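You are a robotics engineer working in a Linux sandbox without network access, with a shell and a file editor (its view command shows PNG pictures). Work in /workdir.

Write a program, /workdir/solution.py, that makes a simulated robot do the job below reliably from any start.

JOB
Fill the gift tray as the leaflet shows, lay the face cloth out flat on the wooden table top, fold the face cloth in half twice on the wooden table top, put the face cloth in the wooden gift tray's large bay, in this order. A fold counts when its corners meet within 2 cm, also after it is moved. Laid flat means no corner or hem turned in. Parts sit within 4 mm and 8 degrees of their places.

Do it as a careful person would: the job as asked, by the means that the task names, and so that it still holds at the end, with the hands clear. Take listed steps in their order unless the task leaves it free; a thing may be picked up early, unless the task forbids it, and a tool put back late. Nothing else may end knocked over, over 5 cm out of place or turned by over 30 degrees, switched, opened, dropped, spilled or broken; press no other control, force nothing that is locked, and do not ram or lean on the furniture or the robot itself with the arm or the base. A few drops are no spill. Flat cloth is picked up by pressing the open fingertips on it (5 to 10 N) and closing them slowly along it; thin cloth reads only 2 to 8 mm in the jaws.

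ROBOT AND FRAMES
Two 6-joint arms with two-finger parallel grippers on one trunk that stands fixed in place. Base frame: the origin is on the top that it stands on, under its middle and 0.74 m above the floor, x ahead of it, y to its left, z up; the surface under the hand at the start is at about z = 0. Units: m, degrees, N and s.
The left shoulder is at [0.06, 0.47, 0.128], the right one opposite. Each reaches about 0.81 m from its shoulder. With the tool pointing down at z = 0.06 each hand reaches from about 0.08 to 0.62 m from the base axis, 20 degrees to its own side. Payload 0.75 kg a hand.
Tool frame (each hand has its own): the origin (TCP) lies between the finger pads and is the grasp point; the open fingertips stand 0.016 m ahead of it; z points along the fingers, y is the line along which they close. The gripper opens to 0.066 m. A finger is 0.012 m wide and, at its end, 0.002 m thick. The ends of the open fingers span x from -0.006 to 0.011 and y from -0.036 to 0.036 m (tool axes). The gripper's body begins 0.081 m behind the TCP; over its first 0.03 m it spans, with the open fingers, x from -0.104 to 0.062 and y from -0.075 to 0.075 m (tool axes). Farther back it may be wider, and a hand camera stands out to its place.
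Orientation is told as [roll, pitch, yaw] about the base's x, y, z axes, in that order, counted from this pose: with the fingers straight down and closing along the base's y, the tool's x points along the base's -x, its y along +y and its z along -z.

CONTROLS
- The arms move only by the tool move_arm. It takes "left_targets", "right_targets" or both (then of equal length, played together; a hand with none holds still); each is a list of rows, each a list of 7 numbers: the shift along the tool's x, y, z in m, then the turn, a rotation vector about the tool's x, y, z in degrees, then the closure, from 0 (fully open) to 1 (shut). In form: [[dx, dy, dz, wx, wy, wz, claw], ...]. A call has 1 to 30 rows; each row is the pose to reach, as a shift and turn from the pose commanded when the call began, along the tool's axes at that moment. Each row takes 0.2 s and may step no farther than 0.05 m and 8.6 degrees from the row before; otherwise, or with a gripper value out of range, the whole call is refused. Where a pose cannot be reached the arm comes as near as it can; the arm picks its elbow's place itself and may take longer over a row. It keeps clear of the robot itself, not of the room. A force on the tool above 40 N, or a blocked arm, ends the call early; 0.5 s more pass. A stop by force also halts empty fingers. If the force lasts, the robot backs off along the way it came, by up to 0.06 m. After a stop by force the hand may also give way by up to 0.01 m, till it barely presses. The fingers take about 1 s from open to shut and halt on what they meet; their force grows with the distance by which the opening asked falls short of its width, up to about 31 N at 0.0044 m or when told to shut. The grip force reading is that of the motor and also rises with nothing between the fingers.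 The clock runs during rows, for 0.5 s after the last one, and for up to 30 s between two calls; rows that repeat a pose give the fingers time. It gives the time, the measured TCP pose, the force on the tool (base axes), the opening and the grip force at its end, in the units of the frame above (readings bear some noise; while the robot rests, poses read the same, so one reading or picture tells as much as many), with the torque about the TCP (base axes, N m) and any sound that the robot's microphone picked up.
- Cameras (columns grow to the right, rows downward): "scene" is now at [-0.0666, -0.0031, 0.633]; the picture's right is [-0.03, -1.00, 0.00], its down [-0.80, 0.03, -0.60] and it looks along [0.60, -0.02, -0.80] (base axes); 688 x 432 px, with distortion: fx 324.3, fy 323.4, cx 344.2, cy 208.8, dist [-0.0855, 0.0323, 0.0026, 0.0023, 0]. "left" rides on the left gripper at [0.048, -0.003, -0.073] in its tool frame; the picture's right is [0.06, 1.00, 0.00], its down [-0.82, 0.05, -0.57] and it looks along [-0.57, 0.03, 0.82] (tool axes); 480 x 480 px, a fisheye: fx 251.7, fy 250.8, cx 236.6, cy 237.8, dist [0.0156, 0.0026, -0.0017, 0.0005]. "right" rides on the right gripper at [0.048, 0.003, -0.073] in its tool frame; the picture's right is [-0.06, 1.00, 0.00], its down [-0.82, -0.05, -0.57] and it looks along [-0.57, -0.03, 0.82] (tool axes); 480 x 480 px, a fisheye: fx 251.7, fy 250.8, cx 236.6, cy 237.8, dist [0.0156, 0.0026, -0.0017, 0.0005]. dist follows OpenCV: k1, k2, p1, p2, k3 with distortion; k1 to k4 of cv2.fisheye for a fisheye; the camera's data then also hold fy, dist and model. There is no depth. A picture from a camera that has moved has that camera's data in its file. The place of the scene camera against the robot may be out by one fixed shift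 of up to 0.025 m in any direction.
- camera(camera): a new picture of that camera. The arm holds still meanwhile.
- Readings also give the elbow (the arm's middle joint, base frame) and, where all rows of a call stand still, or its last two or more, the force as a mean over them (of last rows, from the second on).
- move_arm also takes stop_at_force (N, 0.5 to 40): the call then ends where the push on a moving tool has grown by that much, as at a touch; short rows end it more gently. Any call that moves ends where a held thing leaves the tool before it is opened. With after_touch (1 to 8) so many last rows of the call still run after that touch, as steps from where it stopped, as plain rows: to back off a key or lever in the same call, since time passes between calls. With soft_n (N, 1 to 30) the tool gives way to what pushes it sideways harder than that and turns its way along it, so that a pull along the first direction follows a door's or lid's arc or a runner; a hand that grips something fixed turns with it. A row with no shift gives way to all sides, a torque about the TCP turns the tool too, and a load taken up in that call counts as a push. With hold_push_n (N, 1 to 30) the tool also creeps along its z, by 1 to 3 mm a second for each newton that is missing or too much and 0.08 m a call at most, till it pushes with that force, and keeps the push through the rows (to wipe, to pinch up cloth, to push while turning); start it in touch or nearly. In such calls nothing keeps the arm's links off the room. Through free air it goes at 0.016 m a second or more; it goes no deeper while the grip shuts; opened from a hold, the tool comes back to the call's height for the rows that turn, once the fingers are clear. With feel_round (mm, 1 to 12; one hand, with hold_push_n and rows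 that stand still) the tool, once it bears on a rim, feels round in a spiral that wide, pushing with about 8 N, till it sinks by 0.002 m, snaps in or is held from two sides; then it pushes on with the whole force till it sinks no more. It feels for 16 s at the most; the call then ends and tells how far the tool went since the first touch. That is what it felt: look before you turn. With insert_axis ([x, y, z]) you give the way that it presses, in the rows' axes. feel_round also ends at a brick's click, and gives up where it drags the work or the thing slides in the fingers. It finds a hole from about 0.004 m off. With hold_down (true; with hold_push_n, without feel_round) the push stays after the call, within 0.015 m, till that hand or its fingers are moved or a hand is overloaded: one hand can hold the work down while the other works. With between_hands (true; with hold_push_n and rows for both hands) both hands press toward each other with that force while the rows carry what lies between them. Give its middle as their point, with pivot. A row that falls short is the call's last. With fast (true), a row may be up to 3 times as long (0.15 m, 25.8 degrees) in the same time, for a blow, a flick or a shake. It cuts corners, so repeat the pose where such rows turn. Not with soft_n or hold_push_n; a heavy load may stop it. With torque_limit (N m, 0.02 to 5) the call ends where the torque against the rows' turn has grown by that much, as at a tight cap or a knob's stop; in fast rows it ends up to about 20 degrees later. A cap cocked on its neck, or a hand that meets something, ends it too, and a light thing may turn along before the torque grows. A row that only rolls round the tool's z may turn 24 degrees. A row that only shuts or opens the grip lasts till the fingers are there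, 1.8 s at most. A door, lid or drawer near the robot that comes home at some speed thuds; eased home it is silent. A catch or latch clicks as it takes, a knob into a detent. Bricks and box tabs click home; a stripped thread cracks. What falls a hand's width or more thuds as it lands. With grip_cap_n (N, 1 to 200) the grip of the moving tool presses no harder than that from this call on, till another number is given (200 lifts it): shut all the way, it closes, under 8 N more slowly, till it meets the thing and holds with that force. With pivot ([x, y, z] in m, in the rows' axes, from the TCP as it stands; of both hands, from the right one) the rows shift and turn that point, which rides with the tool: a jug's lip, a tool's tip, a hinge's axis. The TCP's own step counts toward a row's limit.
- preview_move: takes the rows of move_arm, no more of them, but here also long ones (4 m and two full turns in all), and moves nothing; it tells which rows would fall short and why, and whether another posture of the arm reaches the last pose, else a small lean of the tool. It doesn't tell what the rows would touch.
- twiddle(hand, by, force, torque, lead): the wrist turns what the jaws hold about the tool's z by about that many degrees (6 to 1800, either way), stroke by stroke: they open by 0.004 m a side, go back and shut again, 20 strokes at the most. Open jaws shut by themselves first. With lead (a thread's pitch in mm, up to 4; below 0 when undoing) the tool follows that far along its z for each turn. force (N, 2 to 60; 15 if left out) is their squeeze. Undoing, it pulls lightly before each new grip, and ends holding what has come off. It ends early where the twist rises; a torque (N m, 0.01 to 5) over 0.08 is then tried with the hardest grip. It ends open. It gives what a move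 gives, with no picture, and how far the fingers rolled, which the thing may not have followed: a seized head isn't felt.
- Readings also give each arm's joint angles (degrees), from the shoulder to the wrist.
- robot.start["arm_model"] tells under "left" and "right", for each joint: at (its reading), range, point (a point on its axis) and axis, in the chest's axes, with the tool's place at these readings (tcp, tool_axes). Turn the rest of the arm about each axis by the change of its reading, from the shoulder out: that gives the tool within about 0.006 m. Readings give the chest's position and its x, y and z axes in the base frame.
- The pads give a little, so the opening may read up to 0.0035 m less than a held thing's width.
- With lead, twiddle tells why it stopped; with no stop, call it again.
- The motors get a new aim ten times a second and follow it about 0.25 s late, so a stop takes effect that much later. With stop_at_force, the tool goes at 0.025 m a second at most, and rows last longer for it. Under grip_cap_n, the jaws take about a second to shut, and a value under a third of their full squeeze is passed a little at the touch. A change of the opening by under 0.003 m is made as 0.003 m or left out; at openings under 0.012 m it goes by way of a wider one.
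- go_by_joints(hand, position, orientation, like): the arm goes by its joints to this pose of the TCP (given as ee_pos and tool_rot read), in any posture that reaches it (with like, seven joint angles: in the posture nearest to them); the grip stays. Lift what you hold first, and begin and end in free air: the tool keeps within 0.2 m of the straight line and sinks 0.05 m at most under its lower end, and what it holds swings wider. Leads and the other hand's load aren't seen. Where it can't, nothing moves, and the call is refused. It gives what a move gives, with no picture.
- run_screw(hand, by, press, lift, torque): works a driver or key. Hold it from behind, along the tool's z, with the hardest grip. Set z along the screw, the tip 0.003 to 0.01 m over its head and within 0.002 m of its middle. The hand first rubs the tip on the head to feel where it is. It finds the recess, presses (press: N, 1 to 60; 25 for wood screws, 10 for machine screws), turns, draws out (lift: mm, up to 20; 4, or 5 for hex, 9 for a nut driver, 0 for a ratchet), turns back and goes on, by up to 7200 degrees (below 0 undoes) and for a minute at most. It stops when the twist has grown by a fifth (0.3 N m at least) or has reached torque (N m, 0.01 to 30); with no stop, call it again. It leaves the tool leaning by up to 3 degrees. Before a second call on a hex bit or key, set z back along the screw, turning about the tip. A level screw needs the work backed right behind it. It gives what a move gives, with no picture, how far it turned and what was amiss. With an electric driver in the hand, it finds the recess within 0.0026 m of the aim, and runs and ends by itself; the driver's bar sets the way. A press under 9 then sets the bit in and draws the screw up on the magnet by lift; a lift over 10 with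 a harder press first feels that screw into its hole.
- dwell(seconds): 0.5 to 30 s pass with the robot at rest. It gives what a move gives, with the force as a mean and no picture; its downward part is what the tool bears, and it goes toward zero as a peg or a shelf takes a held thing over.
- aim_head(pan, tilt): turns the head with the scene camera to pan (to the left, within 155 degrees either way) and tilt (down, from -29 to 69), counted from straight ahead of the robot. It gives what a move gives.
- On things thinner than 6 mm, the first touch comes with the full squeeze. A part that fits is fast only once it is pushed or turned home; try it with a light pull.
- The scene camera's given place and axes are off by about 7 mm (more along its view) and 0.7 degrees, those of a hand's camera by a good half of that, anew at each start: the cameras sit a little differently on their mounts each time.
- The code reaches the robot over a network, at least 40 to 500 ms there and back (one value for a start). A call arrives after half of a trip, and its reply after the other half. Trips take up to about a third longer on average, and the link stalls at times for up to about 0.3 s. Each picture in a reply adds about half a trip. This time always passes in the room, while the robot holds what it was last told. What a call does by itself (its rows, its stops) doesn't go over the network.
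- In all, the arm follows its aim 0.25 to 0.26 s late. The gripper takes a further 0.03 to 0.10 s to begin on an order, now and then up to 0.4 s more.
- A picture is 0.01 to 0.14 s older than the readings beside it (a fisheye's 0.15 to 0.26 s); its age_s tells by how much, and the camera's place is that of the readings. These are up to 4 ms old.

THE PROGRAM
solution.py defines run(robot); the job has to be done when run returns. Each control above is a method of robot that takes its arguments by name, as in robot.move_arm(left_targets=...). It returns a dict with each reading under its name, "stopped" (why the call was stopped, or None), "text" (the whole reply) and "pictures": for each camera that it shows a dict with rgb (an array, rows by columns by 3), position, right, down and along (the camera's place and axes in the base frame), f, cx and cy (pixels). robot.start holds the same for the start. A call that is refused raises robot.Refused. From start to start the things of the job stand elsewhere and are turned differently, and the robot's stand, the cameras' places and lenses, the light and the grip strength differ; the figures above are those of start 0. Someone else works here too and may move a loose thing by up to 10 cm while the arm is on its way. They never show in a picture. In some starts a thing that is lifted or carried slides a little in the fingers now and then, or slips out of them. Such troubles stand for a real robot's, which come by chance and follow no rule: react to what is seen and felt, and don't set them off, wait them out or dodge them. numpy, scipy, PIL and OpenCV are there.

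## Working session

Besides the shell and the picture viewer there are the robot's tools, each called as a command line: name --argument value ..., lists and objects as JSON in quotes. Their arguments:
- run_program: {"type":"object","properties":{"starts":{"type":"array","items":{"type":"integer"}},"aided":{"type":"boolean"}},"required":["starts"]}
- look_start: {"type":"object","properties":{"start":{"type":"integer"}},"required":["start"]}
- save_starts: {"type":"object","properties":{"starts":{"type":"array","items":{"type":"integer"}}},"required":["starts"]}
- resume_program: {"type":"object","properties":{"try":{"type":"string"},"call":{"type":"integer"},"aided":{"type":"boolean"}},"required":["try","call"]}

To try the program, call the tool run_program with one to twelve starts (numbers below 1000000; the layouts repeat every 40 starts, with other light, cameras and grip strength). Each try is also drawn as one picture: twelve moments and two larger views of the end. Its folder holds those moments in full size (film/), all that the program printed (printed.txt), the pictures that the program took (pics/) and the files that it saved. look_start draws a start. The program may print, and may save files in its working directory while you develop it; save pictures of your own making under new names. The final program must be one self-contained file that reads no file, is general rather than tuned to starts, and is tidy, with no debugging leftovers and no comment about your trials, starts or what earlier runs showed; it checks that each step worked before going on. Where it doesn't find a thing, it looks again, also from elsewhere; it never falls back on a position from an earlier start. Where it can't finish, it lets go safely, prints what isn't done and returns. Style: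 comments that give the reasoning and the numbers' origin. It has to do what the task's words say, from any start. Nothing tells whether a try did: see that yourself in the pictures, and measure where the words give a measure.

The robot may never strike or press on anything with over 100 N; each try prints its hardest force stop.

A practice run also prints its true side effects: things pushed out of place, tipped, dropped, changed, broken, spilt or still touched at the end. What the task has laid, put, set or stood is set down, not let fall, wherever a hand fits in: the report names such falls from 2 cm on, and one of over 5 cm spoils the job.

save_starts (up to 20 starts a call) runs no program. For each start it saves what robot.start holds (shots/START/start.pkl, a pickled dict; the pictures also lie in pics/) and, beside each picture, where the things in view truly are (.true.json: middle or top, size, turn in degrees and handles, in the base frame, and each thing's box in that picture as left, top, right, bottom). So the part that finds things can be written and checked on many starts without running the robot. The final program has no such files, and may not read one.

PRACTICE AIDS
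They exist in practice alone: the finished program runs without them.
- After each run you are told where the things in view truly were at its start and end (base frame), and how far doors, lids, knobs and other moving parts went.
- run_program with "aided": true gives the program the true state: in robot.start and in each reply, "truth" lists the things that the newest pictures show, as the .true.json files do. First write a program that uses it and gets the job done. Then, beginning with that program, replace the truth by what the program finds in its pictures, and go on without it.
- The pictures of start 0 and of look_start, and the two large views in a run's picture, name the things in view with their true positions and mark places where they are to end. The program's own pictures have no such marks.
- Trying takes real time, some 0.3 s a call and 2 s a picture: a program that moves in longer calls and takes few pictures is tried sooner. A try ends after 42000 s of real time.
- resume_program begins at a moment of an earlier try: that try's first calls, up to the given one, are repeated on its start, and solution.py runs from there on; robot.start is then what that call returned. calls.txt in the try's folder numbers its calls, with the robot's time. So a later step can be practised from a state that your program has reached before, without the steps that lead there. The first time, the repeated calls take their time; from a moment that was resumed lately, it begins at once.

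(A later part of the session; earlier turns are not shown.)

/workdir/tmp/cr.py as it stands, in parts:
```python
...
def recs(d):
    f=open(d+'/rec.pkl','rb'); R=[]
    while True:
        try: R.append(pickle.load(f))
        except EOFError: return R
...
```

run_program --starts '[42,115,61,67,48,66,54,57,58,63,64,70]' --aided true

```text
start 42: the program ran to its end; ended at 363 s after 253 calls; force stops 0; side effects: none; picture: runs/110_start42/film.png
truly, at the start (base frame, m): wooden gift tray middle [0.316, 0.34, 0.018], turned -90.0 degrees; slatted soap dish middle [0.486, 0.435, 0.024], turned -90.0 degrees; blossom bath soap middle [0.486, 0.345, 0.021], turned -90.0 degrees; hand balm tin middle [0.365, 0.549, 0.017], turned -16.0 degrees; face cloth middle [0.472, -0.449, 0.007], its own corners [[0.483, -0.5, 0.008], [0.672, -0.513, 0.024], [0.385, -0.462, 0.008], [0.296, -0.353, 0.003]], 62% lying open; wooden table top top [0.346, 0.02, 0.0], turned -90.0 degrees; wooden gift tray's large bay top [0.316, 0.387, 0.006], turned -90.0 degrees; gift board middle [0.486, 0.35, 0.004], turned -90.0 degrees
truly, at the end (base frame, m): wooden gift tray middle [0.315, 0.34, 0.018], turned -90.0 degrees; slatted soap dish middle [0.35, 0.24, 0.022], turned -90.0 degrees; blossom bath soap middle [0.35, 0.24, 0.045], turned -90.0 degrees; hand balm tin middle [0.258, 0.241, 0.023], turned -20.0 degrees; face cloth middle [0.321, 0.389, 0.019], its own corners [[0.25, 0.321, 0.031], [0.236, 0.32, 0.018], [0.251, 0.321, 0.014], [0.258, 0.32, 0.009]], 27% lying open; wooden table top top [0.346, 0.02, 0.0], turned -90.0 degrees; wooden gift tray's large bay top [0.315, 0.387, 0.006], turned -90.0 degrees; bath gift leaflet middle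 [0.636, 0.45, 0.133], turned -90.0 degrees; gift board middle [0.486, 0.35, 0.004], turned -90.0 degrees; microwave door middle [0.346, -0.904, 0.311], turned to 0.0 degrees (shut 0.0, open 100.0)
truly, parts that move: microwave door turns from 0 (shut) to 100 (open) degrees: 0 at the start, 0 to 0 on the way, 0 at the end
The gift tray is filled, with the folded face cloth in its large bay.

start 115: the program ran to its end; ended at 101 s after 80 calls; force stops 0; side effects: gift dish is still touched; picture: runs/110_start115/film.png
truly, at the start (base frame, m): wooden gift tray middle [0.311, 0.374, 0.018], turned 92.0 degrees; slatted soap dish middle [0.486, 0.535, 0.024], turned -90.0 degrees; blossom bath soap middle [0.486, 0.445, 0.021], turned -90.0 degrees; hand balm tin middle [0.475, 0.38, 0.025], turned 170.0 degrees; face cloth middle [0.414, -0.384, 0.007], its own corners [[0.399, -0.434, 0.008], [0.559, -0.535, 0.024], [0.33, -0.354, 0.008], [0.304, -0.216, 0.003]], 62% lying open; wooden table top top [0.346, 0.12, 0.0], turned -90.0 degrees; wooden gift tray's large bay top [0.313, 0.327, 0.006], turned 92.0 degrees; gift board middle [0.486, 0.45, 0.004], turned -90.0 degrees
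truly, at the end (base frame, m): wooden gift tray middle [0.311, 0.374, 0.018], turned 92.0 degrees; slatted soap dish middle [0.268, 0.473, 0.029], turned -88.0 degrees; blossom bath soap middle [0.486, 0.445, 0.021], turned -90.0 degrees; hand balm tin middle [0.475, 0.38, 0.025], turned 170.0 degrees; face cloth middle [0.414, -0.384, 0.007], its own corners [[0.399, -0.434, 0.008], [0.559, -0.535, 0.024], [0.33, -0.354, 0.008], [0.304, -0.216, 0.003]], 62% lying open; wooden table top top [0.346, 0.12, 0.0], turned -90.0 degrees; wooden gift tray's large bay top [0.313, 0.327, 0.006], turned 92.0 degrees; gift board middle [0.486, 0.45, 0.004], turned -90.0 degrees; microwave door middle [0.346, -0.804, 0.311], turned to 0.0 degrees (shut 0.0, open 100.0); bath gift leaflet middle [0.649, 0.556, 0.133], turned -89.0 degrees; top left sink unit drawer middle [0.375, -0.891, 0.047], slid to 0.0 (shut 0.0, open 0.475)
truly, parts that move: microwave door turns from 0 (shut) to 100 (open) degrees: 0 at the start, 0 to 0 on the way, 0 at the end; top left sink unit drawer slides from 0 (shut) to 475 (open) mm: 0 at the start, 0 to 0 on the way, 0 at the end
Trying again, since the left hand cannot reach [0.26 0.47 0.04]
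Trying again, since the left hand cannot reach [0.26 0.47 0.03]
Trying again, since the left hand cannot reach [0.26 0.47 0.03]
Trying again, since the left hand cannot reach [0.26 0.47 0.03]
Trying again, since the left hand cannot reach [0.26 0.47 0.03]
Trying again, since the left hand cannot reach [0.26 0.47 0.03]
Trying again, since the left hand cannot reach [0.26 0.47 0.03]
Trying again, since the left hand cannot reach [0.26 0.47 0.03]
Trying again, since the left hand cannot reach [0.26 0.47 0.03]
Trying again, since the left hand cannot reach [0.26 0.47 0.03]
Trying again, since the left hand cannot reach [0.26 0.47 0.03]
Trying again, since the left hand cannot reach [0.26 0.47 0.03]
Trying again, since the left hand cannot reach [0.26 0.47 0.03]
Trying again, since the left hand cannot reach [0.26 0.47 0.03]
Trying again, since the left hand cannot reach [0.26 0.47 0.03]
Trying again, since the left hand cannot reach [0.26 0.47 0.03]
Not done: fill the gift tray; spread the face cloth, fold it twice and put it in the large bay.  Reason: not in its place: the soap dish, the soap, the tin.
The hands could not be taken clear: the left hand cannot reach [0.26 0.47 0.03].

start 61: the program ran to its end; ended at 441 s after 284 calls; force stops 0; side effects: none; picture: runs/110_start61/film.png
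truly, at the start (base frame, m): wooden gift tray middle [0.312, 0.37, 0.018], turned -91.0 degrees; slatted soap dish middle [0.486, 0.485, 0.024], turned -90.0 degrees; blossom bath soap middle [0.486, 0.395, 0.021], turned -90.0 degrees; hand balm tin middle [0.473, 0.274, 0.025], turned -45.0 degrees; face cloth middle [0.463, -0.382, 0.007], its own corners [[0.467, -0.433, 0.008], [0.652, -0.47, 0.024], [0.374, -0.383, 0.008], [0.3, -0.264, 0.003]], 62% lying open; wooden table top top [0.346, 0.07, 0.0], turned -90.0 degrees; wooden gift tray's large bay top [0.313, 0.417, 0.006], turned -91.0 degrees; gift board middle [0.486, 0.4, 0.004], turned -90.0 degrees; bath gift leaflet middle [0.636, 0.5, 0.133], turned -90.0 degrees
truly, at the end (base frame, m): wooden gift tray middle [0.314, 0.369, 0.018], turned -91.0 degrees; slatted soap dish middle [0.347, 0.269, 0.022], turned -91.0 degrees; blossom bath soap middle [0.345, 0.267, 0.045], turned -91.0 degrees; hand balm tin middle [0.255, 0.27, 0.023], turned -34.0 degrees; face cloth middle [0.315, 0.421, 0.019], its own corners [[0.241, 0.361, 0.032], [0.231, 0.366, 0.022], [0.231, 0.364, 0.016], [0.241, 0.359, 0.009]], 27% lying open; wooden table top top [0.346, 0.07, 0.0], turned -90.0 degrees; wooden gift tray's large bay top [0.315, 0.416, 0.006], turned -91.0 degrees; microwave door middle [0.346, -0.854, 0.311], turned to 0.0 degrees (shut 0.0, open 100.0); gift board middle [0.486, 0.4, 0.004], turned -90.0 degrees; bath gift leaflet middle [0.636, 0.5, 0.133], turned -90.0 degrees
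truly, parts that move: microwave door turns from 0 (shut) to 100 (open) degrees: 0 at the start, 0 to 0 on the way, 0 at the end; microwave turntable turns from 0 (shut) to 90 (open) degrees: 0 at the start, 0 to 0 on the way, 0 at the end
The gift tray is filled, with the folded face cloth in its large bay.

start 67: the program ran to its end; ended at 430 s after 267 calls; force stops 0; side effects: none; picture: runs/110_start67/film.png
truly, at the start (base frame, m): wooden gift tray middle [0.316, 0.44, 0.018], turned -90.0 degrees; slatted soap dish middle [0.486, 0.535, 0.024], turned -90.0 degrees; blossom bath soap middle [0.475, 0.454, 0.021], turned -163.0 degrees; hand balm tin middle [0.363, 0.171, 0.017], turned -132.0 degrees; face cloth middle [0.496, -0.347, 0.007], its own corners [[0.489, -0.398, 0.008], [0.663, -0.473, 0.024], [0.409, -0.33, 0.008], [0.361, -0.198, 0.003]], 62% lying open; wooden table top top [0.346, 0.12, 0.0], turned -90.0 degrees; wooden gift tray's large bay top [0.316, 0.487, 0.006], turned -90.0 degrees; microwave door middle [0.346, -0.804, 0.311], turned to 0.0 degrees (shut 0.0, open 100.0); gift board middle [0.486, 0.45, 0.004], turned -90.0 degrees; top left sink unit drawer middle [0.375, -0.891, 0.047], slid to 0.0 (shut 0.0, open 0.475)
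truly, at the end (base frame, m): wooden gift tray middle [0.316, 0.44, 0.018], turned -90.0 degrees; slatted soap dish middle [0.351, 0.341, 0.022], turned -90.0 degrees; blossom bath soap middle [0.352, 0.34, 0.045], turned -90.0 degrees; hand balm tin middle [0.26, 0.34, 0.023], turned -114.0 degrees; face cloth middle [0.318, 0.494, 0.02], its own corners [[0.246, 0.43, 0.033], [0.233, 0.435, 0.023], [0.234, 0.437, 0.016], [0.24, 0.438, 0.009]], 25% lying open; wooden table top top [0.346, 0.12, 0.0], turned -90.0 degrees; wooden gift tray's large bay top [0.316, 0.487, 0.006], turned -90.0 degrees; microwave door middle [0.346, -0.804, 0.311], turned to 0.0 degrees (shut 0.0, open 100.0); gift board middle [0.486, 0.45, 0.004], turned -90.0 degrees; bath gift leaflet middle [0.636, 0.556, 0.133], turned -90.0 degrees; top left sink unit drawer middle [0.375, -0.891, 0.047], slid to 0.0 (shut 0.0, open 0.475)
truly, parts that move: microwave door turns from 0 (shut) to 100 (open) degrees: 0 at the start, 0 to 0 on the way, 0 at the end; top left sink unit drawer slides from 0 (shut) to 475 (open) mm: 0 at the start, 0 to 0 on the way, 0 at the end
The gift tray is filled, with the folded face cloth in its large bay.

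start 48: the program ran to its end; ended at 420 s after 265 calls; force stops 0; side effects: none; picture: runs/110_start48/film.png
truly, at the start (base frame, m): wooden gift tray middle [0.316, 0.39, 0.018], turned -90.0 degrees; slatted soap dish middle [0.486, 0.485, 0.024], turned -90.0 degrees; blossom bath soap middle [0.486, 0.395, 0.021], turned -90.0 degrees; hand balm tin middle [0.469, 0.248, 0.021], turned 28.0 degrees; face cloth middle [0.39, -0.416, 0.007], its own corners [[0.381, -0.468, 0.008], [0.551, -0.55, 0.024], [0.304, -0.395, 0.008], [0.262, -0.261, 0.003]], 62% lying open; wooden table top top [0.346, 0.07, 0.0], turned -90.0 degrees; wooden gift tray's large bay top [0.316, 0.437, 0.006], turned -90.0 degrees; gift board middle [0.486, 0.4, 0.004], turned -90.0 degrees
truly, at the end (base frame, m): wooden gift tray middle [0.315, 0.39, 0.018], turned -90.0 degrees; slatted soap dish middle [0.351, 0.291, 0.022], turned -90.0 degrees; blossom bath soap middle [0.349, 0.291, 0.045], turned -90.0 degrees; hand balm tin middle [0.259, 0.29, 0.023], turned 33.0 degrees; face cloth middle [0.319, 0.44, 0.019], its own corners [[0.256, 0.363, 0.031], [0.242, 0.366, 0.023], [0.246, 0.373, 0.015], [0.255, 0.37, 0.009]], 27% lying open; wooden table top top [0.346, 0.07, 0.0], turned -90.0 degrees; wooden gift tray's large bay top [0.315, 0.437, 0.006], turned -90.0 degrees; microwave door middle [0.346, -0.854, 0.311], turned to 0.0 degrees (shut 0.0, open 100.0); gift board middle [0.486, 0.4, 0.004], turned -90.0 degrees; bath gift leaflet middle [0.636, 0.5, 0.133], turned -90.0 degrees
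truly, parts that move: microwave door turns from 0 (shut) to 100 (open) degrees: 0 at the start, 0 to 0 on the way, 0 at the end; microwave turntable turns from 0 (shut) to 90 (open) degrees: 0 at the start, 0 to 0 on the way, 0 at the end
The gift tray is filled, with the folded face cloth in its large bay.

start 66: the program ran to its end; ended at 333 s after 262 calls; force stops 0; side effects: none; picture: runs/110_start66/film.png
truly, at the start (base frame, m): wooden gift tray middle [0.316, 0.34, 0.018], turned -90.0 degrees; slatted soap dish middle [0.486, 0.435, 0.024], turned -90.0 degrees; blossom bath soap middle [0.486, 0.345, 0.021], turned -90.0 degrees; hand balm tin middle [0.434, 0.561, 0.017], turned -109.0 degrees; face cloth middle [0.471, -0.47, 0.007], its own corners [[0.464, -0.521, 0.008], [0.639, -0.595, 0.024], [0.384, -0.453, 0.008], [0.335, -0.322, 0.003]], 62% lying open; wooden table top top [0.346, 0.02, 0.0], turned -90.0 degrees; wooden gift tray's large bay top [0.316, 0.387, 0.006], turned -90.0 degrees; gift board middle [0.486, 0.35, 0.004], turned -90.0 degrees
truly, at the end (base frame, m): wooden gift tray middle [0.316, 0.339, 0.018], turned -90.0 degrees; slatted soap dish middle [0.352, 0.238, 0.022], turned -90.0 degrees; blossom bath soap middle [0.353, 0.239, 0.045], turned -90.0 degrees; hand balm tin middle [0.261, 0.238, 0.023], turned -111.0 degrees; face cloth middle [0.318, 0.392, 0.019], its own corners [[0.251, 0.323, 0.032], [0.237, 0.325, 0.024], [0.238, 0.329, 0.016], [0.249, 0.326, 0.009]], 27% lying open; wooden table top top [0.346, 0.02, 0.0], turned -90.0 degrees; wooden gift tray's large bay top [0.316, 0.386, 0.006], turned -90.0 degrees; gift board middle [0.486, 0.35, 0.004], turned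 -90.0 degrees; microwave door middle [0.346, -0.904, 0.311], turned to 0.0 degrees (shut 0.0, open 100.0); bath gift leaflet middle [0.648, 0.448, 0.133], turned -90.0 degrees
truly, parts that move: microwave door turns from 0 (shut) to 100 (open) degrees: 0 at the start, 0 to 0 on the way, 0 at the end
The gift tray is filled, with the folded face cloth in its large bay.

start 54: the program ran to its end; ended at 336 s after 272 calls; force stops 0; side effects: none; picture: runs/110_start54/film.png
truly, at the start (base frame, m): wooden gift tray middle [0.316, 0.44, 0.018], turned -90.0 degrees; slatted soap dish middle [0.486, 0.535, 0.024], turned -90.0 degrees; blossom bath soap middle [0.486, 0.445, 0.021], turned -90.0 degrees; hand balm tin middle [0.577, 0.254, 0.017], turned 152.0 degrees; face cloth middle [0.401, -0.354, 0.007], its own corners [[0.41, -0.405, 0.008], [0.598, -0.423, 0.024], [0.312, -0.364, 0.008], [0.227, -0.253, 0.003]], 62% lying open; wooden table top top [0.346, 0.12, 0.0], turned -90.0 degrees; wooden gift tray's large bay top [0.316, 0.487, 0.006], turned -90.0 degrees; gift board middle [0.486, 0.45, 0.004], turned -90.0 degrees; bath gift leaflet middle [0.644, 0.539, 0.133], turned -91.0 degrees
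truly, at the end (base frame, m): wooden gift tray middle [0.316, 0.44, 0.018], turned -90.0 degrees; slatted soap dish middle [0.351, 0.341, 0.022], turned -90.0 degrees; blossom bath soap middle [0.351, 0.34, 0.045], turned -90.0 degrees; hand balm tin middle [0.259, 0.34, 0.023], turned 151.0 degrees; face cloth middle [0.315, 0.486, 0.019], its own corners [[0.241, 0.432, 0.031], [0.23, 0.426, 0.023], [0.23, 0.426, 0.015], [0.242, 0.424, 0.009]], 27% lying open; wooden table top top [0.346, 0.12, 0.0], turned -90.0 degrees; wooden gift tray's large bay top [0.316, 0.487, 0.006], turned -90.0 degrees; microwave door middle [0.346, -0.804, 0.311], turned to 0.0 degrees (shut 0.0, open 100.0); gift board middle [0.486, 0.45, 0.004], turned -90.0 degrees; microwave turntable middle [0.511, -0.812, 0.219], turned to 0.0 degrees (shut 0.0, open 90.0); bath gift leaflet middle [0.644, 0.539, 0.133], turned -91.0 degrees; top left sink unit drawer middle [0.375, -0.891, 0.047], slid to 0.0 (shut 0.0, open 0.475)
truly, parts that move: microwave door turns from 0 (shut) to 100 (open) degrees: 0 at the start, 0 to 0 on the way, 0 at the end; top left sink unit drawer slides from 0 (shut) to 475 (open) mm: 0 at the start, 0 to 0 on the way, 0 at the end; microwave turntable turns from 0 (shut) to 90 (open) degrees: 0 at the start, 0 to 0 on the way, 0 at the end
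The gift tray is filled, with the folded face cloth in its large bay.

start 57: the program ran to its end; ended at 442 s after 305 calls; force stops 0; side effects: none; picture: runs/110_start57/film.png
truly, at the start (base frame, m): wooden gift tray middle [0.311, 0.456, 0.018], turned -89.0 degrees; slatted soap dish middle [0.486, 0.535, 0.024], turned -90.0 degrees; blossom bath soap middle [0.486, 0.445, 0.021], turned -90.0 degrees; hand balm tin middle [0.412, 0.204, 0.017], turned 132.0 degrees; face cloth middle [0.391, -0.387, 0.007], its own corners [[0.381, -0.438, 0.008], [0.549, -0.524, 0.024], [0.305, -0.365, 0.008], [0.266, -0.23, 0.003]], 62% lying open; wooden table top top [0.346, 0.12, 0.0], turned -90.0 degrees; wooden gift tray's large bay top [0.31, 0.503, 0.006], turned -89.0 degrees; gift board middle [0.486, 0.45, 0.004], turned -90.0 degrees; microwave door middle [0.346, -0.804, 0.311], turned to 0.0 degrees (shut 0.0, open 100.0); bath gift leaflet middle [0.636, 0.55, 0.133], turned -90.0 degrees; top left sink unit drawer middle [0.375, -0.891, 0.047], slid to 0.0 (shut 0.0, open 0.475)
truly, at the end (base frame, m): wooden gift tray middle [0.313, 0.455, 0.018], turned -89.0 degrees; slatted soap dish middle [0.35, 0.356, 0.022], turned -88.0 degrees; blossom bath soap middle [0.349, 0.357, 0.045], turned -88.0 degrees; hand balm tin middle [0.259, 0.354, 0.023], turned 153.0 degrees; face cloth middle [0.311, 0.51, 0.019], its own corners [[0.238, 0.448, 0.035], [0.226, 0.454, 0.022], [0.225, 0.451, 0.017], [0.237, 0.448, 0.009]], 27% lying open; wooden table top top [0.346, 0.12, 0.0], turned -90.0 degrees; wooden gift tray's large bay top [0.312, 0.502, 0.006], turned -89.0 degrees; microwave door middle [0.346, -0.804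, 0.311], turned to 0.0 degrees (shut 0.0, open 100.0); gift board middle [0.486, 0.45, 0.004], turned -90.0 degrees; bath gift leaflet middle [0.636, 0.55, 0.133], turned -90.0 degrees; top left sink unit drawer middle [0.375, -0.891, 0.047], slid to 0.0 (shut 0.0, open 0.475)
truly, parts that move: microwave door turns from 0 (shut) to 100 (open) degrees: 0 at the start, 0 to 0 on the way, 0 at the end; top left sink unit drawer slides from 0 (shut) to 475 (open) mm: 0 at the start, 0 to 0 on the way, 0 at the end
The gift tray is filled, with the folded face cloth in its large bay.

start 58: the program ran to its end; ended at 388 s after 246 calls; force stops 0; side effects: none; picture: runs/110_start58/film.png
truly, at the start (base frame, m): wooden gift tray middle [0.31, 0.441, 0.018], turned -90.0 degrees; slatted soap dish middle [0.476, 0.576, 0.02], turned 167.0 degrees; blossom bath soap middle [0.501, 0.422, 0.021], turned -5.0 degrees; hand balm tin middle [0.468, 0.337, 0.025], turned 16.0 degrees; face cloth middle [0.488, -0.343, 0.007], its own corners [[0.474, -0.393, 0.008], [0.636, -0.491, 0.024], [0.404, -0.315, 0.008], [0.374, -0.177, 0.003]], 62% lying open; wooden table top top [0.346, 0.12, 0.0], turned -90.0 degrees; wooden gift tray's large bay top [0.31, 0.488, 0.006], turned -90.0 degrees; gift board middle [0.486, 0.45, 0.004], turned -90.0 degrees; microwave door middle [0.346, -0.804, 0.311], turned to 0.0 degrees (shut 0.0, open 100.0); bath gift leaflet middle [0.639, 0.546, 0.133], turned -91.0 degrees
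truly, at the end (base frame, m): wooden gift tray middle [0.313, 0.441, 0.018], turned -89.0 degrees; slatted soap dish middle [0.349, 0.342, 0.022], turned 91.0 degrees; blossom bath soap middle [0.349, 0.342, 0.045], turned -90.0 degrees; hand balm tin middle [0.258, 0.34, 0.023], turned 25.0 degrees; face cloth middle [0.313, 0.494, 0.019], its own corners [[0.243, 0.429, 0.03], [0.232, 0.432, 0.024], [0.23, 0.433, 0.016], [0.24, 0.431, 0.009]], 27% lying open; wooden table top top [0.346, 0.12, 0.0], turned -90.0 degrees; wooden gift tray's large bay top [0.312, 0.488, 0.006], turned -89.0 degrees; microwave door middle [0.346, -0.804, 0.311], turned to 0.0 degrees (shut 0.0, open 100.0); gift board middle [0.486, 0.45, 0.004], turned -90.0 degrees; bath gift leaflet middle [0.639, 0.546, 0.133], turned -91.0 degrees; top left sink unit drawer middle [0.375, -0.891, 0.047], slid to 0.0 (shut 0.0, open 0.475)
truly, parts that move: microwave door turns from 0 (shut) to 100 (open) degrees: 0 at the start, 0 to 0 on the way, 0 at the end; top left sink unit drawer slides from 0 (shut) to 475 (open) mm: 0 at the start, 0 to 0 on the way, 0 at the end
The gift tray is filled, with the folded face cloth in its large bay.

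start 63: the program ran to its end; ended at 447 s after 263 calls; force stops 0; side effects: none; picture: runs/110_start63/film.png
truly, at the start (base frame, m): wooden gift tray middle [0.316, 0.44, 0.018], turned -90.0 degrees; slatted soap dish middle [0.486, 0.535, 0.024], turned -90.0 degrees; blossom bath soap middle [0.486, 0.445, 0.021], turned -90.0 degrees; hand balm tin middle [0.37, 0.23, 0.017], turned 72.0 degrees; face cloth middle [0.362, -0.399, 0.007], its own corners [[0.351, -0.45, 0.008], [0.517, -0.54, 0.024], [0.277, -0.374, 0.008], [0.242, -0.238, 0.003]], 61% lying open; wooden table top top [0.346, 0.12, 0.0], turned -90.0 degrees; wooden gift tray's large bay top [0.316, 0.487, 0.006], turned -90.0 degrees; gift board middle [0.486, 0.45, 0.004], turned -90.0 degrees; bath gift leaflet middle [0.636, 0.55, 0.133], turned -90.0 degrees
truly, at the end (base frame, m): wooden gift tray middle [0.315, 0.44, 0.018], turned -90.0 degrees; slatted soap dish middle [0.351, 0.34, 0.022], turned -90.0 degrees; blossom bath soap middle [0.351, 0.341, 0.045], turned -90.0 degrees; hand balm tin middle [0.259, 0.34, 0.023], turned 90.0 degrees; face cloth middle [0.32, 0.485, 0.02], its own corners [[0.25, 0.417, 0.032], [0.237, 0.426, 0.021], [0.238, 0.422, 0.016], [0.247, 0.419, 0.009]], 25% lying open; wooden table top top [0.346, 0.12, 0.0], turned -90.0 degrees; wooden gift tray's large bay top [0.316, 0.487, 0.006], turned -90.0 degrees; microwave door middle [0.346, -0.804, 0.311], turned to 0.0 degrees (shut 0.0, open 100.0); gift board middle [0.486, 0.45, 0.004], turned -90.0 degrees; bath gift leaflet middle [0.636, 0.55, 0.133], turned -90.0 degrees; top left sink unit drawer middle [0.375, -0.891, 0.047], slid to 0.0 (shut 0.0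, open 0.475)
truly, parts that move: microwave door turns from 0 (shut) to 100 (open) degrees: 0 at the start, 0 to 0 on the way, 0 at the end; top left sink unit drawer slides from 0 (shut) to 475 (open) mm: 0 at the start, 0 to 0 on the way, 0 at the end
The gift tray is filled, with the folded face cloth in its large bay.

start 64: the program ran to its end; ended at 351 s after 275 calls; force stops 0; side effects: none; picture: runs/110_start64/film.png
truly, at the start (base frame, m): wooden gift tray middle [0.31, 0.444, 0.018], turned -91.0 degrees; slatted soap dish middle [0.486, 0.535, 0.024], turned -90.0 degrees; blossom bath soap middle [0.486, 0.445, 0.021], turned -90.0 degrees; hand balm tin middle [0.487, 0.377, 0.025], turned 139.0 degrees; face cloth middle [0.459, -0.385, 0.007], its own corners [[0.447, -0.435, 0.008], [0.611, -0.529, 0.024], [0.374, -0.358, 0.008], [0.342, -0.222, 0.003]], 62% lying open; wooden table top top [0.346, 0.12, 0.0], turned -90.0 degrees; wooden gift tray's large bay top [0.31, 0.491, 0.006], turned -91.0 degrees; gift board middle [0.486, 0.45, 0.004], turned -90.0 degrees; bath gift leaflet middle [0.648, 0.551, 0.133], turned -91.0 degrees
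truly, at the end (base frame, m): wooden gift tray middle [0.309, 0.444, 0.018], turned -91.0 degrees; slatted soap dish middle [0.342, 0.344, 0.022], turned -91.0 degrees; blossom bath soap middle [0.342, 0.345, 0.045], turned -91.0 degrees; hand balm tin middle [0.252, 0.346, 0.023], turned 150.0 degrees; face cloth middle [0.308, 0.498, 0.019], its own corners [[0.232, 0.438, 0.034], [0.221, 0.445, 0.021], [0.22, 0.443, 0.016], [0.229, 0.44, 0.009]], 27% lying open; wooden table top top [0.346, 0.12, 0.0], turned -90.0 degrees; wooden gift tray's large bay top [0.309, 0.491, 0.006], turned -91.0 degrees; microwave door middle [0.346, -0.804, 0.311], turned to 0.0 degrees (shut 0.0, open 100.0); gift board middle [0.486, 0.45, 0.004], turned -90.0 degrees; bath gift leaflet middle [0.648, 0.551, 0.133], turned -91.0 degrees; top left sink unit drawer middle [0.375, -0.891, 0.047], slid to 0.0 (shut 0.0, open 0.475)
truly, parts that move: microwave door turns from 0 (shut) to 100 (open) degrees: 0 at the start, 0 to 0 on the way, 0 at the end; top left sink unit drawer slides from 0 (shut) to 475 (open) mm: 0 at the start, 0 to 0 on the way, 0 at the end
The gift tray is filled, with the folded face cloth in its large bay.

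start 70: the program ran to its end; ended at 395 s after 254 calls; force stops 0; side effects: none; picture: runs/110_start70/film.png
truly, at the start (base frame, m): wooden gift tray middle [0.316, 0.44, 0.018], turned -90.0 degrees; slatted soap dish middle [0.486, 0.535, 0.024], turned -90.0 degrees; blossom bath soap middle [0.486, 0.445, 0.021], turned -90.0 degrees; hand balm tin middle [0.478, 0.381, 0.025], turned 85.0 degrees; face cloth middle [0.398, -0.354, 0.007], its own corners [[0.372, -0.4, 0.008], [0.506, -0.533, 0.024], [0.323, -0.306, 0.008], [0.328, -0.166, 0.003]], 62% lying open; wooden table top top [0.346, 0.12, 0.0], turned -90.0 degrees; wooden gift tray's large bay top [0.316, 0.487, 0.006], turned -90.0 degrees; gift board middle [0.486, 0.45, 0.004], turned -90.0 degrees
truly, at the end (base frame, m): wooden gift tray middle [0.316, 0.44, 0.018], turned -90.0 degrees; slatted soap dish middle [0.352, 0.341, 0.022], turned -90.0 degrees; blossom bath soap middle [0.351, 0.342, 0.045], turned -90.0 degrees; hand balm tin middle [0.26, 0.34, 0.023], turned 97.0 degrees; face cloth middle [0.318, 0.493, 0.019], its own corners [[0.244, 0.432, 0.032], [0.235, 0.433, 0.021], [0.231, 0.435, 0.015], [0.243, 0.431, 0.009]], 28% lying open; wooden table top top [0.346, 0.12, 0.0], turned -90.0 degrees; wooden gift tray's large bay top [0.316, 0.487, 0.006], turned -90.0 degrees; microwave door middle [0.346, -0.804, 0.311], turned to 0.0 degrees (shut 0.0, open 100.0); gift board middle [0.486, 0.45, 0.004], turned -90.0 degrees; bath gift leaflet middle [0.643, 0.546, 0.133], turned -91.0 degrees; top left sink unit drawer middle [0.375, -0.891, 0.047], slid to 0.0 (shut 0.0, open 0.475)
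truly, parts that move: microwave door turns from 0 (shut) to 100 (open) degrees: 0 at the start, 0 to 0 on the way, 0 at the end; top left sink unit drawer slides from 0 (shut) to 475 (open) mm: 0 at the start, 0 to 0 on the way, 0 at the end
The gift tray is filled, with the folded face cloth in its large bay.
```

```bash
cd /workdir; python3 tmp/fs.py 110; grep -B22 -A5 -m1 TROUBLE runs/110_start115/log.txt | cut -c1-170; python3 - <<'E'
import sys; sys.path.insert(0,'/workdir/tmp')
from cr import *
R=recs('/workdir/runs/110_start115')
for r in R[-40:]:
    if r[0]=='move_arm': print(r[2]['left_joint angles'],r[2]['left_tool_rot'])
b=pickle.load(open('/workdir/runs/110_start115/cp_cal.pkl','rb'))[1][0]; print(b.left.zero_errors)
E
```

```text
110/115    the left hand cannot reach [0.26 0.47 0  the left hand cannot reach [0.26 0.47 0  the lef
110/42   F1 w(  5,  5) L(  0,  8) R(  0,  8) | F2 w( 15) c0(  2, 16) c1(  0, 26) c2( -4,  7) max 26 | ST w( 20) d0( -1, -8) d2(  5, -0) max 22 regrip None [15.7] 
110/48   F1 w(  5,  6) L(  0,  7) R( -2, 13) | F2 w( 12) c0( -1,  9) c1( -1, 19) c2( -3,  8) max 19 | ST w( 19) d0( -6,-10) d2(  6,  1) max 14 regrip None [13.4] 
110/54   F1 w(  5,  5) L(  0,  9) R( -3, 13) | F2 w(  9) c0(  4,  2) c1( -2, 12) c2( -2, 10) max 12 | ST w( 20) d0(  4, -1) d2(  4,  2) max 13 regrip slip [15.6 14.8] 
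110/57   F1 w(  5,  4) L(  1,  7) R(  1, 13) | F2 w( 11) c0( -2,  0) c1(  0,  7) c2( -4,  7) max  8 | ST w( 18) d0(  2, -1) d2(  7,  5) max 13  
110/58   F1 w(  6,  6) L(  0,  8) R( -3, 12) | F2 w( 11) c0( -1, -3) c1( -2,  8) c2( -3,  8) max 11 | ST w( 20) d0( -1, -0) d2(  5,  2) max 14  
110/61   F1 w(  5,  5) L( -1,  7) R(  5, 11) | F2 w( 10) c0( -7, -2) c1( -5,  9) c2( -5,  7) max 11 | ST w( 20) d0(  9,  2) d2( 10,  3) max 12 regrip None [11.2] 
110/63   F1 w(  5,  5) L(  2,  8) R(  1, 11) | F2 w(  8) c0( -0,  2) c1(  2, 15) c2( -2,  8) max 15 | ST w( 18) d0( -2, -5) d2(  5,  1) max 16  
110/64   F1 w(  5,  6) L( -3,  3) R(  4, 11) | F2 w( 11) c0( -5, -6) c1( -5,  2) c2( -7,  3) max  9 | ST w( 14) d0(  3,  3) d2( 10,  6) max 13 regrip slip [25.9] 
110/66   F1 w(  5,  6) L( -2,  8) R( -2, 12) | F2 w( 11) c0( -2,  0) c1( -6, 12) c2( -4,  9) max 13 | ST w( 18) d0( -1, -2) d2(  7,  2) max 14 regrip slip [7.4 6.6] regrip None [11.5] 
110/67   F1 w(  5,  7) L( -2,  6) R( -1,  9) | F2 w( 10) c0( -5, -4) c1( -4,  8) c2( -4,  7) max 12 | ST w( 16) d0( -3, -2) d2(  3, -1) max 14 regrip None [12.5] 
110/70   F1 w(  6,  5) L( -1,  8) R( -0, 12) | F2 w(  9) c0(  0, -3) c1( -2,  6) c2( -4,  8) max 12 | ST w( 16) d0(  1,  2) d2(  8,  4) max 13 regrip slip [26.0] 
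f1L ( -0,  7)+-(  1,  2) f1R (  0, 11)+-(  3,  2) e2 ( -1,  1)+-(  3,  6) c1 ( -2, 11)+-(  2,  6) st (  0, -2)+-(  4,  4) end ( 14, 14)+-(  5,  3)
 42  59.2    l 1 aim [483.5 536.5 68.6] err [1.9 -1.1 -0.6](0.1 0.2 0.2) w 0.0659 
 43  60.0    l 1 aim [483.5 536.5 68.6] err [0.0 -0.1 -3.6](0.1 0.3 -0.0) w 0.0659 
 44  60.9    l 1 aim [483.5 536.5 68.6] err [-1.9 -1.4 -4.0](-0.3 0.7 -0.1) w 0.0659 
 45  61.8    l 1 aim [483.5 536.5 68.6] err [1.1 0.2 1.2](0.1 -0.5 0.0) w 0.0659 
 46  62.6    l 1 aim [483.5 536.5 68.6] err [0.2 0.8 1.0](0.1 -0.3 -0.1) w 0.0659 
 47  63.5    l 1 aim [483.5 536.5 68.6] err [0.2 0.9 1.4](0.1 -0.2 0.0) w 0.0659 
 48  64.4    l 1 aim [483.5 536.5 68.6] err [0.8 -0.0 2.1](-0.0 0.2 0.2) w 0.0659 
 49  65.2    l 1 aim [483.5 536.5 68.6] err [2.0 0.1 2.3](-0.0 -0.2 0.1) w 0.0659 
 50  66.1    l 1 aim [483.5 536.5 68.6] err [-0.9 -0.7 -2.0](-0.0 -0.1 -0.0) w 0.0659 
 52  67.3    see soap dish 0.72 185 [0.7 0.3 0.1](0.2 -0.3 0.1) tilt 0.2
 53  69.4    l 5 aim [483.8 536.7 44.6] err [-1.2 1.2 -0.8](-0.2 0.0 -0.5) w 0.0659 
 55  74.3    l 13 aim [265.9 473.0 89.6] err [-1.8 1.9 1.3](0.2 -0.6 0.4) w 0.0554 
 57  75.5    see soap dish 0.51 121 [-0.2 -0.4 -0.5](-0.2 -0.4 -0.5) tilt 1.0
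 57  75.5    tray 0.84 152 [0.2 0.0 0.3](-0.2 0.2 0.2)
 57  75.5 put soap dish [-2.0 1.7 49.9](0.3 -1.2 -0.3) [-0.5 0.0 0.0]
 58  77.4    l 3 aim [266.3 473.4 54.1] err [-1.2 -2.2 -1.0](0.0 -0.2 0.1) w 0.0554 
 59  78.3    l 1 aim [266.3 473.4 54.1] err [-1.9 -0.5 -2.4](0.2 0.2 -0.6) w 0.0554 
 60  79.2    l 1 aim [266.3 473.4 54.1] err [-0.5 0.2 -0.3](-0.2 0.2 0.3) w 0.0554 
 62  80.3    see soap dish 0.40 95 [-1.5 -0.2 1.3](0.4 0.8 0.6) tilt 1.3
 62  80.3    tray 0.75 260 [-0.4 -0.1 0.6](0.0 -0.0 -0.1)
 62  80.3 put soap dish [-1.0 0.1 12.2](-0.2 0.3 0.5) [-0.5 0.0 0.0]
 63  82.6    l 6 aim [266.3 473.4 46.9] err [-0.7 0.9 7.8](0.3 0.5 -0.1) w 0.0554 touch
 63  82.6 TROUBLE the left hand cannot reach [0.26 0.47 0.04]
 64  83.8 TROUBLE the left hand cannot reach [0.26 0.47 0.03]
 65  84.9 TROUBLE the left hand cannot reach [0.26 0.47 0.03]
 66  86.1 TROUBLE the left hand cannot reach [0.26 0.47 0.03]
 67  87.2 TROUBLE the left hand cannot reach [0.26 0.47 0.03]
 68  88.4 TROUBLE the left hand cannot reach [0.26 0.47 0.03]
[-10.9, 12.1, 0.0, 107.3, 6.4, 46.5, -7.0] [-4.0, -14.5, 8.4]
[-11.1, 12.2, 0.0, 107.9, 6.5, 45.9, -7.3] [-4.0, -14.4, 8.2]
[-11.2, 12.2, 0.0, 107.9, 7.1, 46.5, -7.9] [-4.4, -13.9, 8.2]
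[-11.2, 11.6, 0.0, 107.9, 6.8, 45.9, -7.6] [-4.1, -15.2, 8.3]
[-11.3, 11.5, 0.0, 107.9, 6.8, 46.1, -7.8] [-4.1, -15.0, 8.2]
[-11.3, 11.5, 0.0, 107.8, 6.8, 46.3, -7.7] [-4.1, -14.9, 8.3]
[-11.2, 11.7, 0.0, 107.3, 6.7, 46.9, -7.4] [-4.2, -14.5, 8.4]
[-11.2, 11.7, 0.0, 107.3, 6.7, 46.5, -7.4] [-4.2, -14.9, 8.4]
[-11.2, 11.7, 0.0, 108.2, 6.9, 45.7, -7.7] [-4.2, -14.8, 8.3]
[-11.5, 14.0, 0.0, 110.1, 7.5, 41.5, -9.0] [-4.1, -15.0, 8.1]
[-11.5, 14.0, 0.0, 110.2, 7.5, 41.4, -9.0] [-4.1, -14.9, 8.1]
[-2.3, -34.5, 0.0, 149.2, 2.8, 49.7, 5.9] [-4.3, -15.2, 10.4]
[-1.2, -27.9, 0.0, 153.5, 2.6, 40.0, 7.7] [-4.1, -14.1, 11.2]
[-1.8, -27.6, 0.0, 153.5, 2.9, 39.9, 6.1] [-3.9, -13.8, 10.4]
[-2.2, -27.6, 0.0, 153.0, 3.2, 40.6, 6.5] [-4.3, -13.7, 11.4]
[-2.1, -26.4, 0.0, 153.6, 2.6, 39.0, 6.3] [-3.7, -13.5, 10.8]
[-0.94624525 -0.06210114  0.12151259  3.0880482   0.04374435  4.84209002]
```

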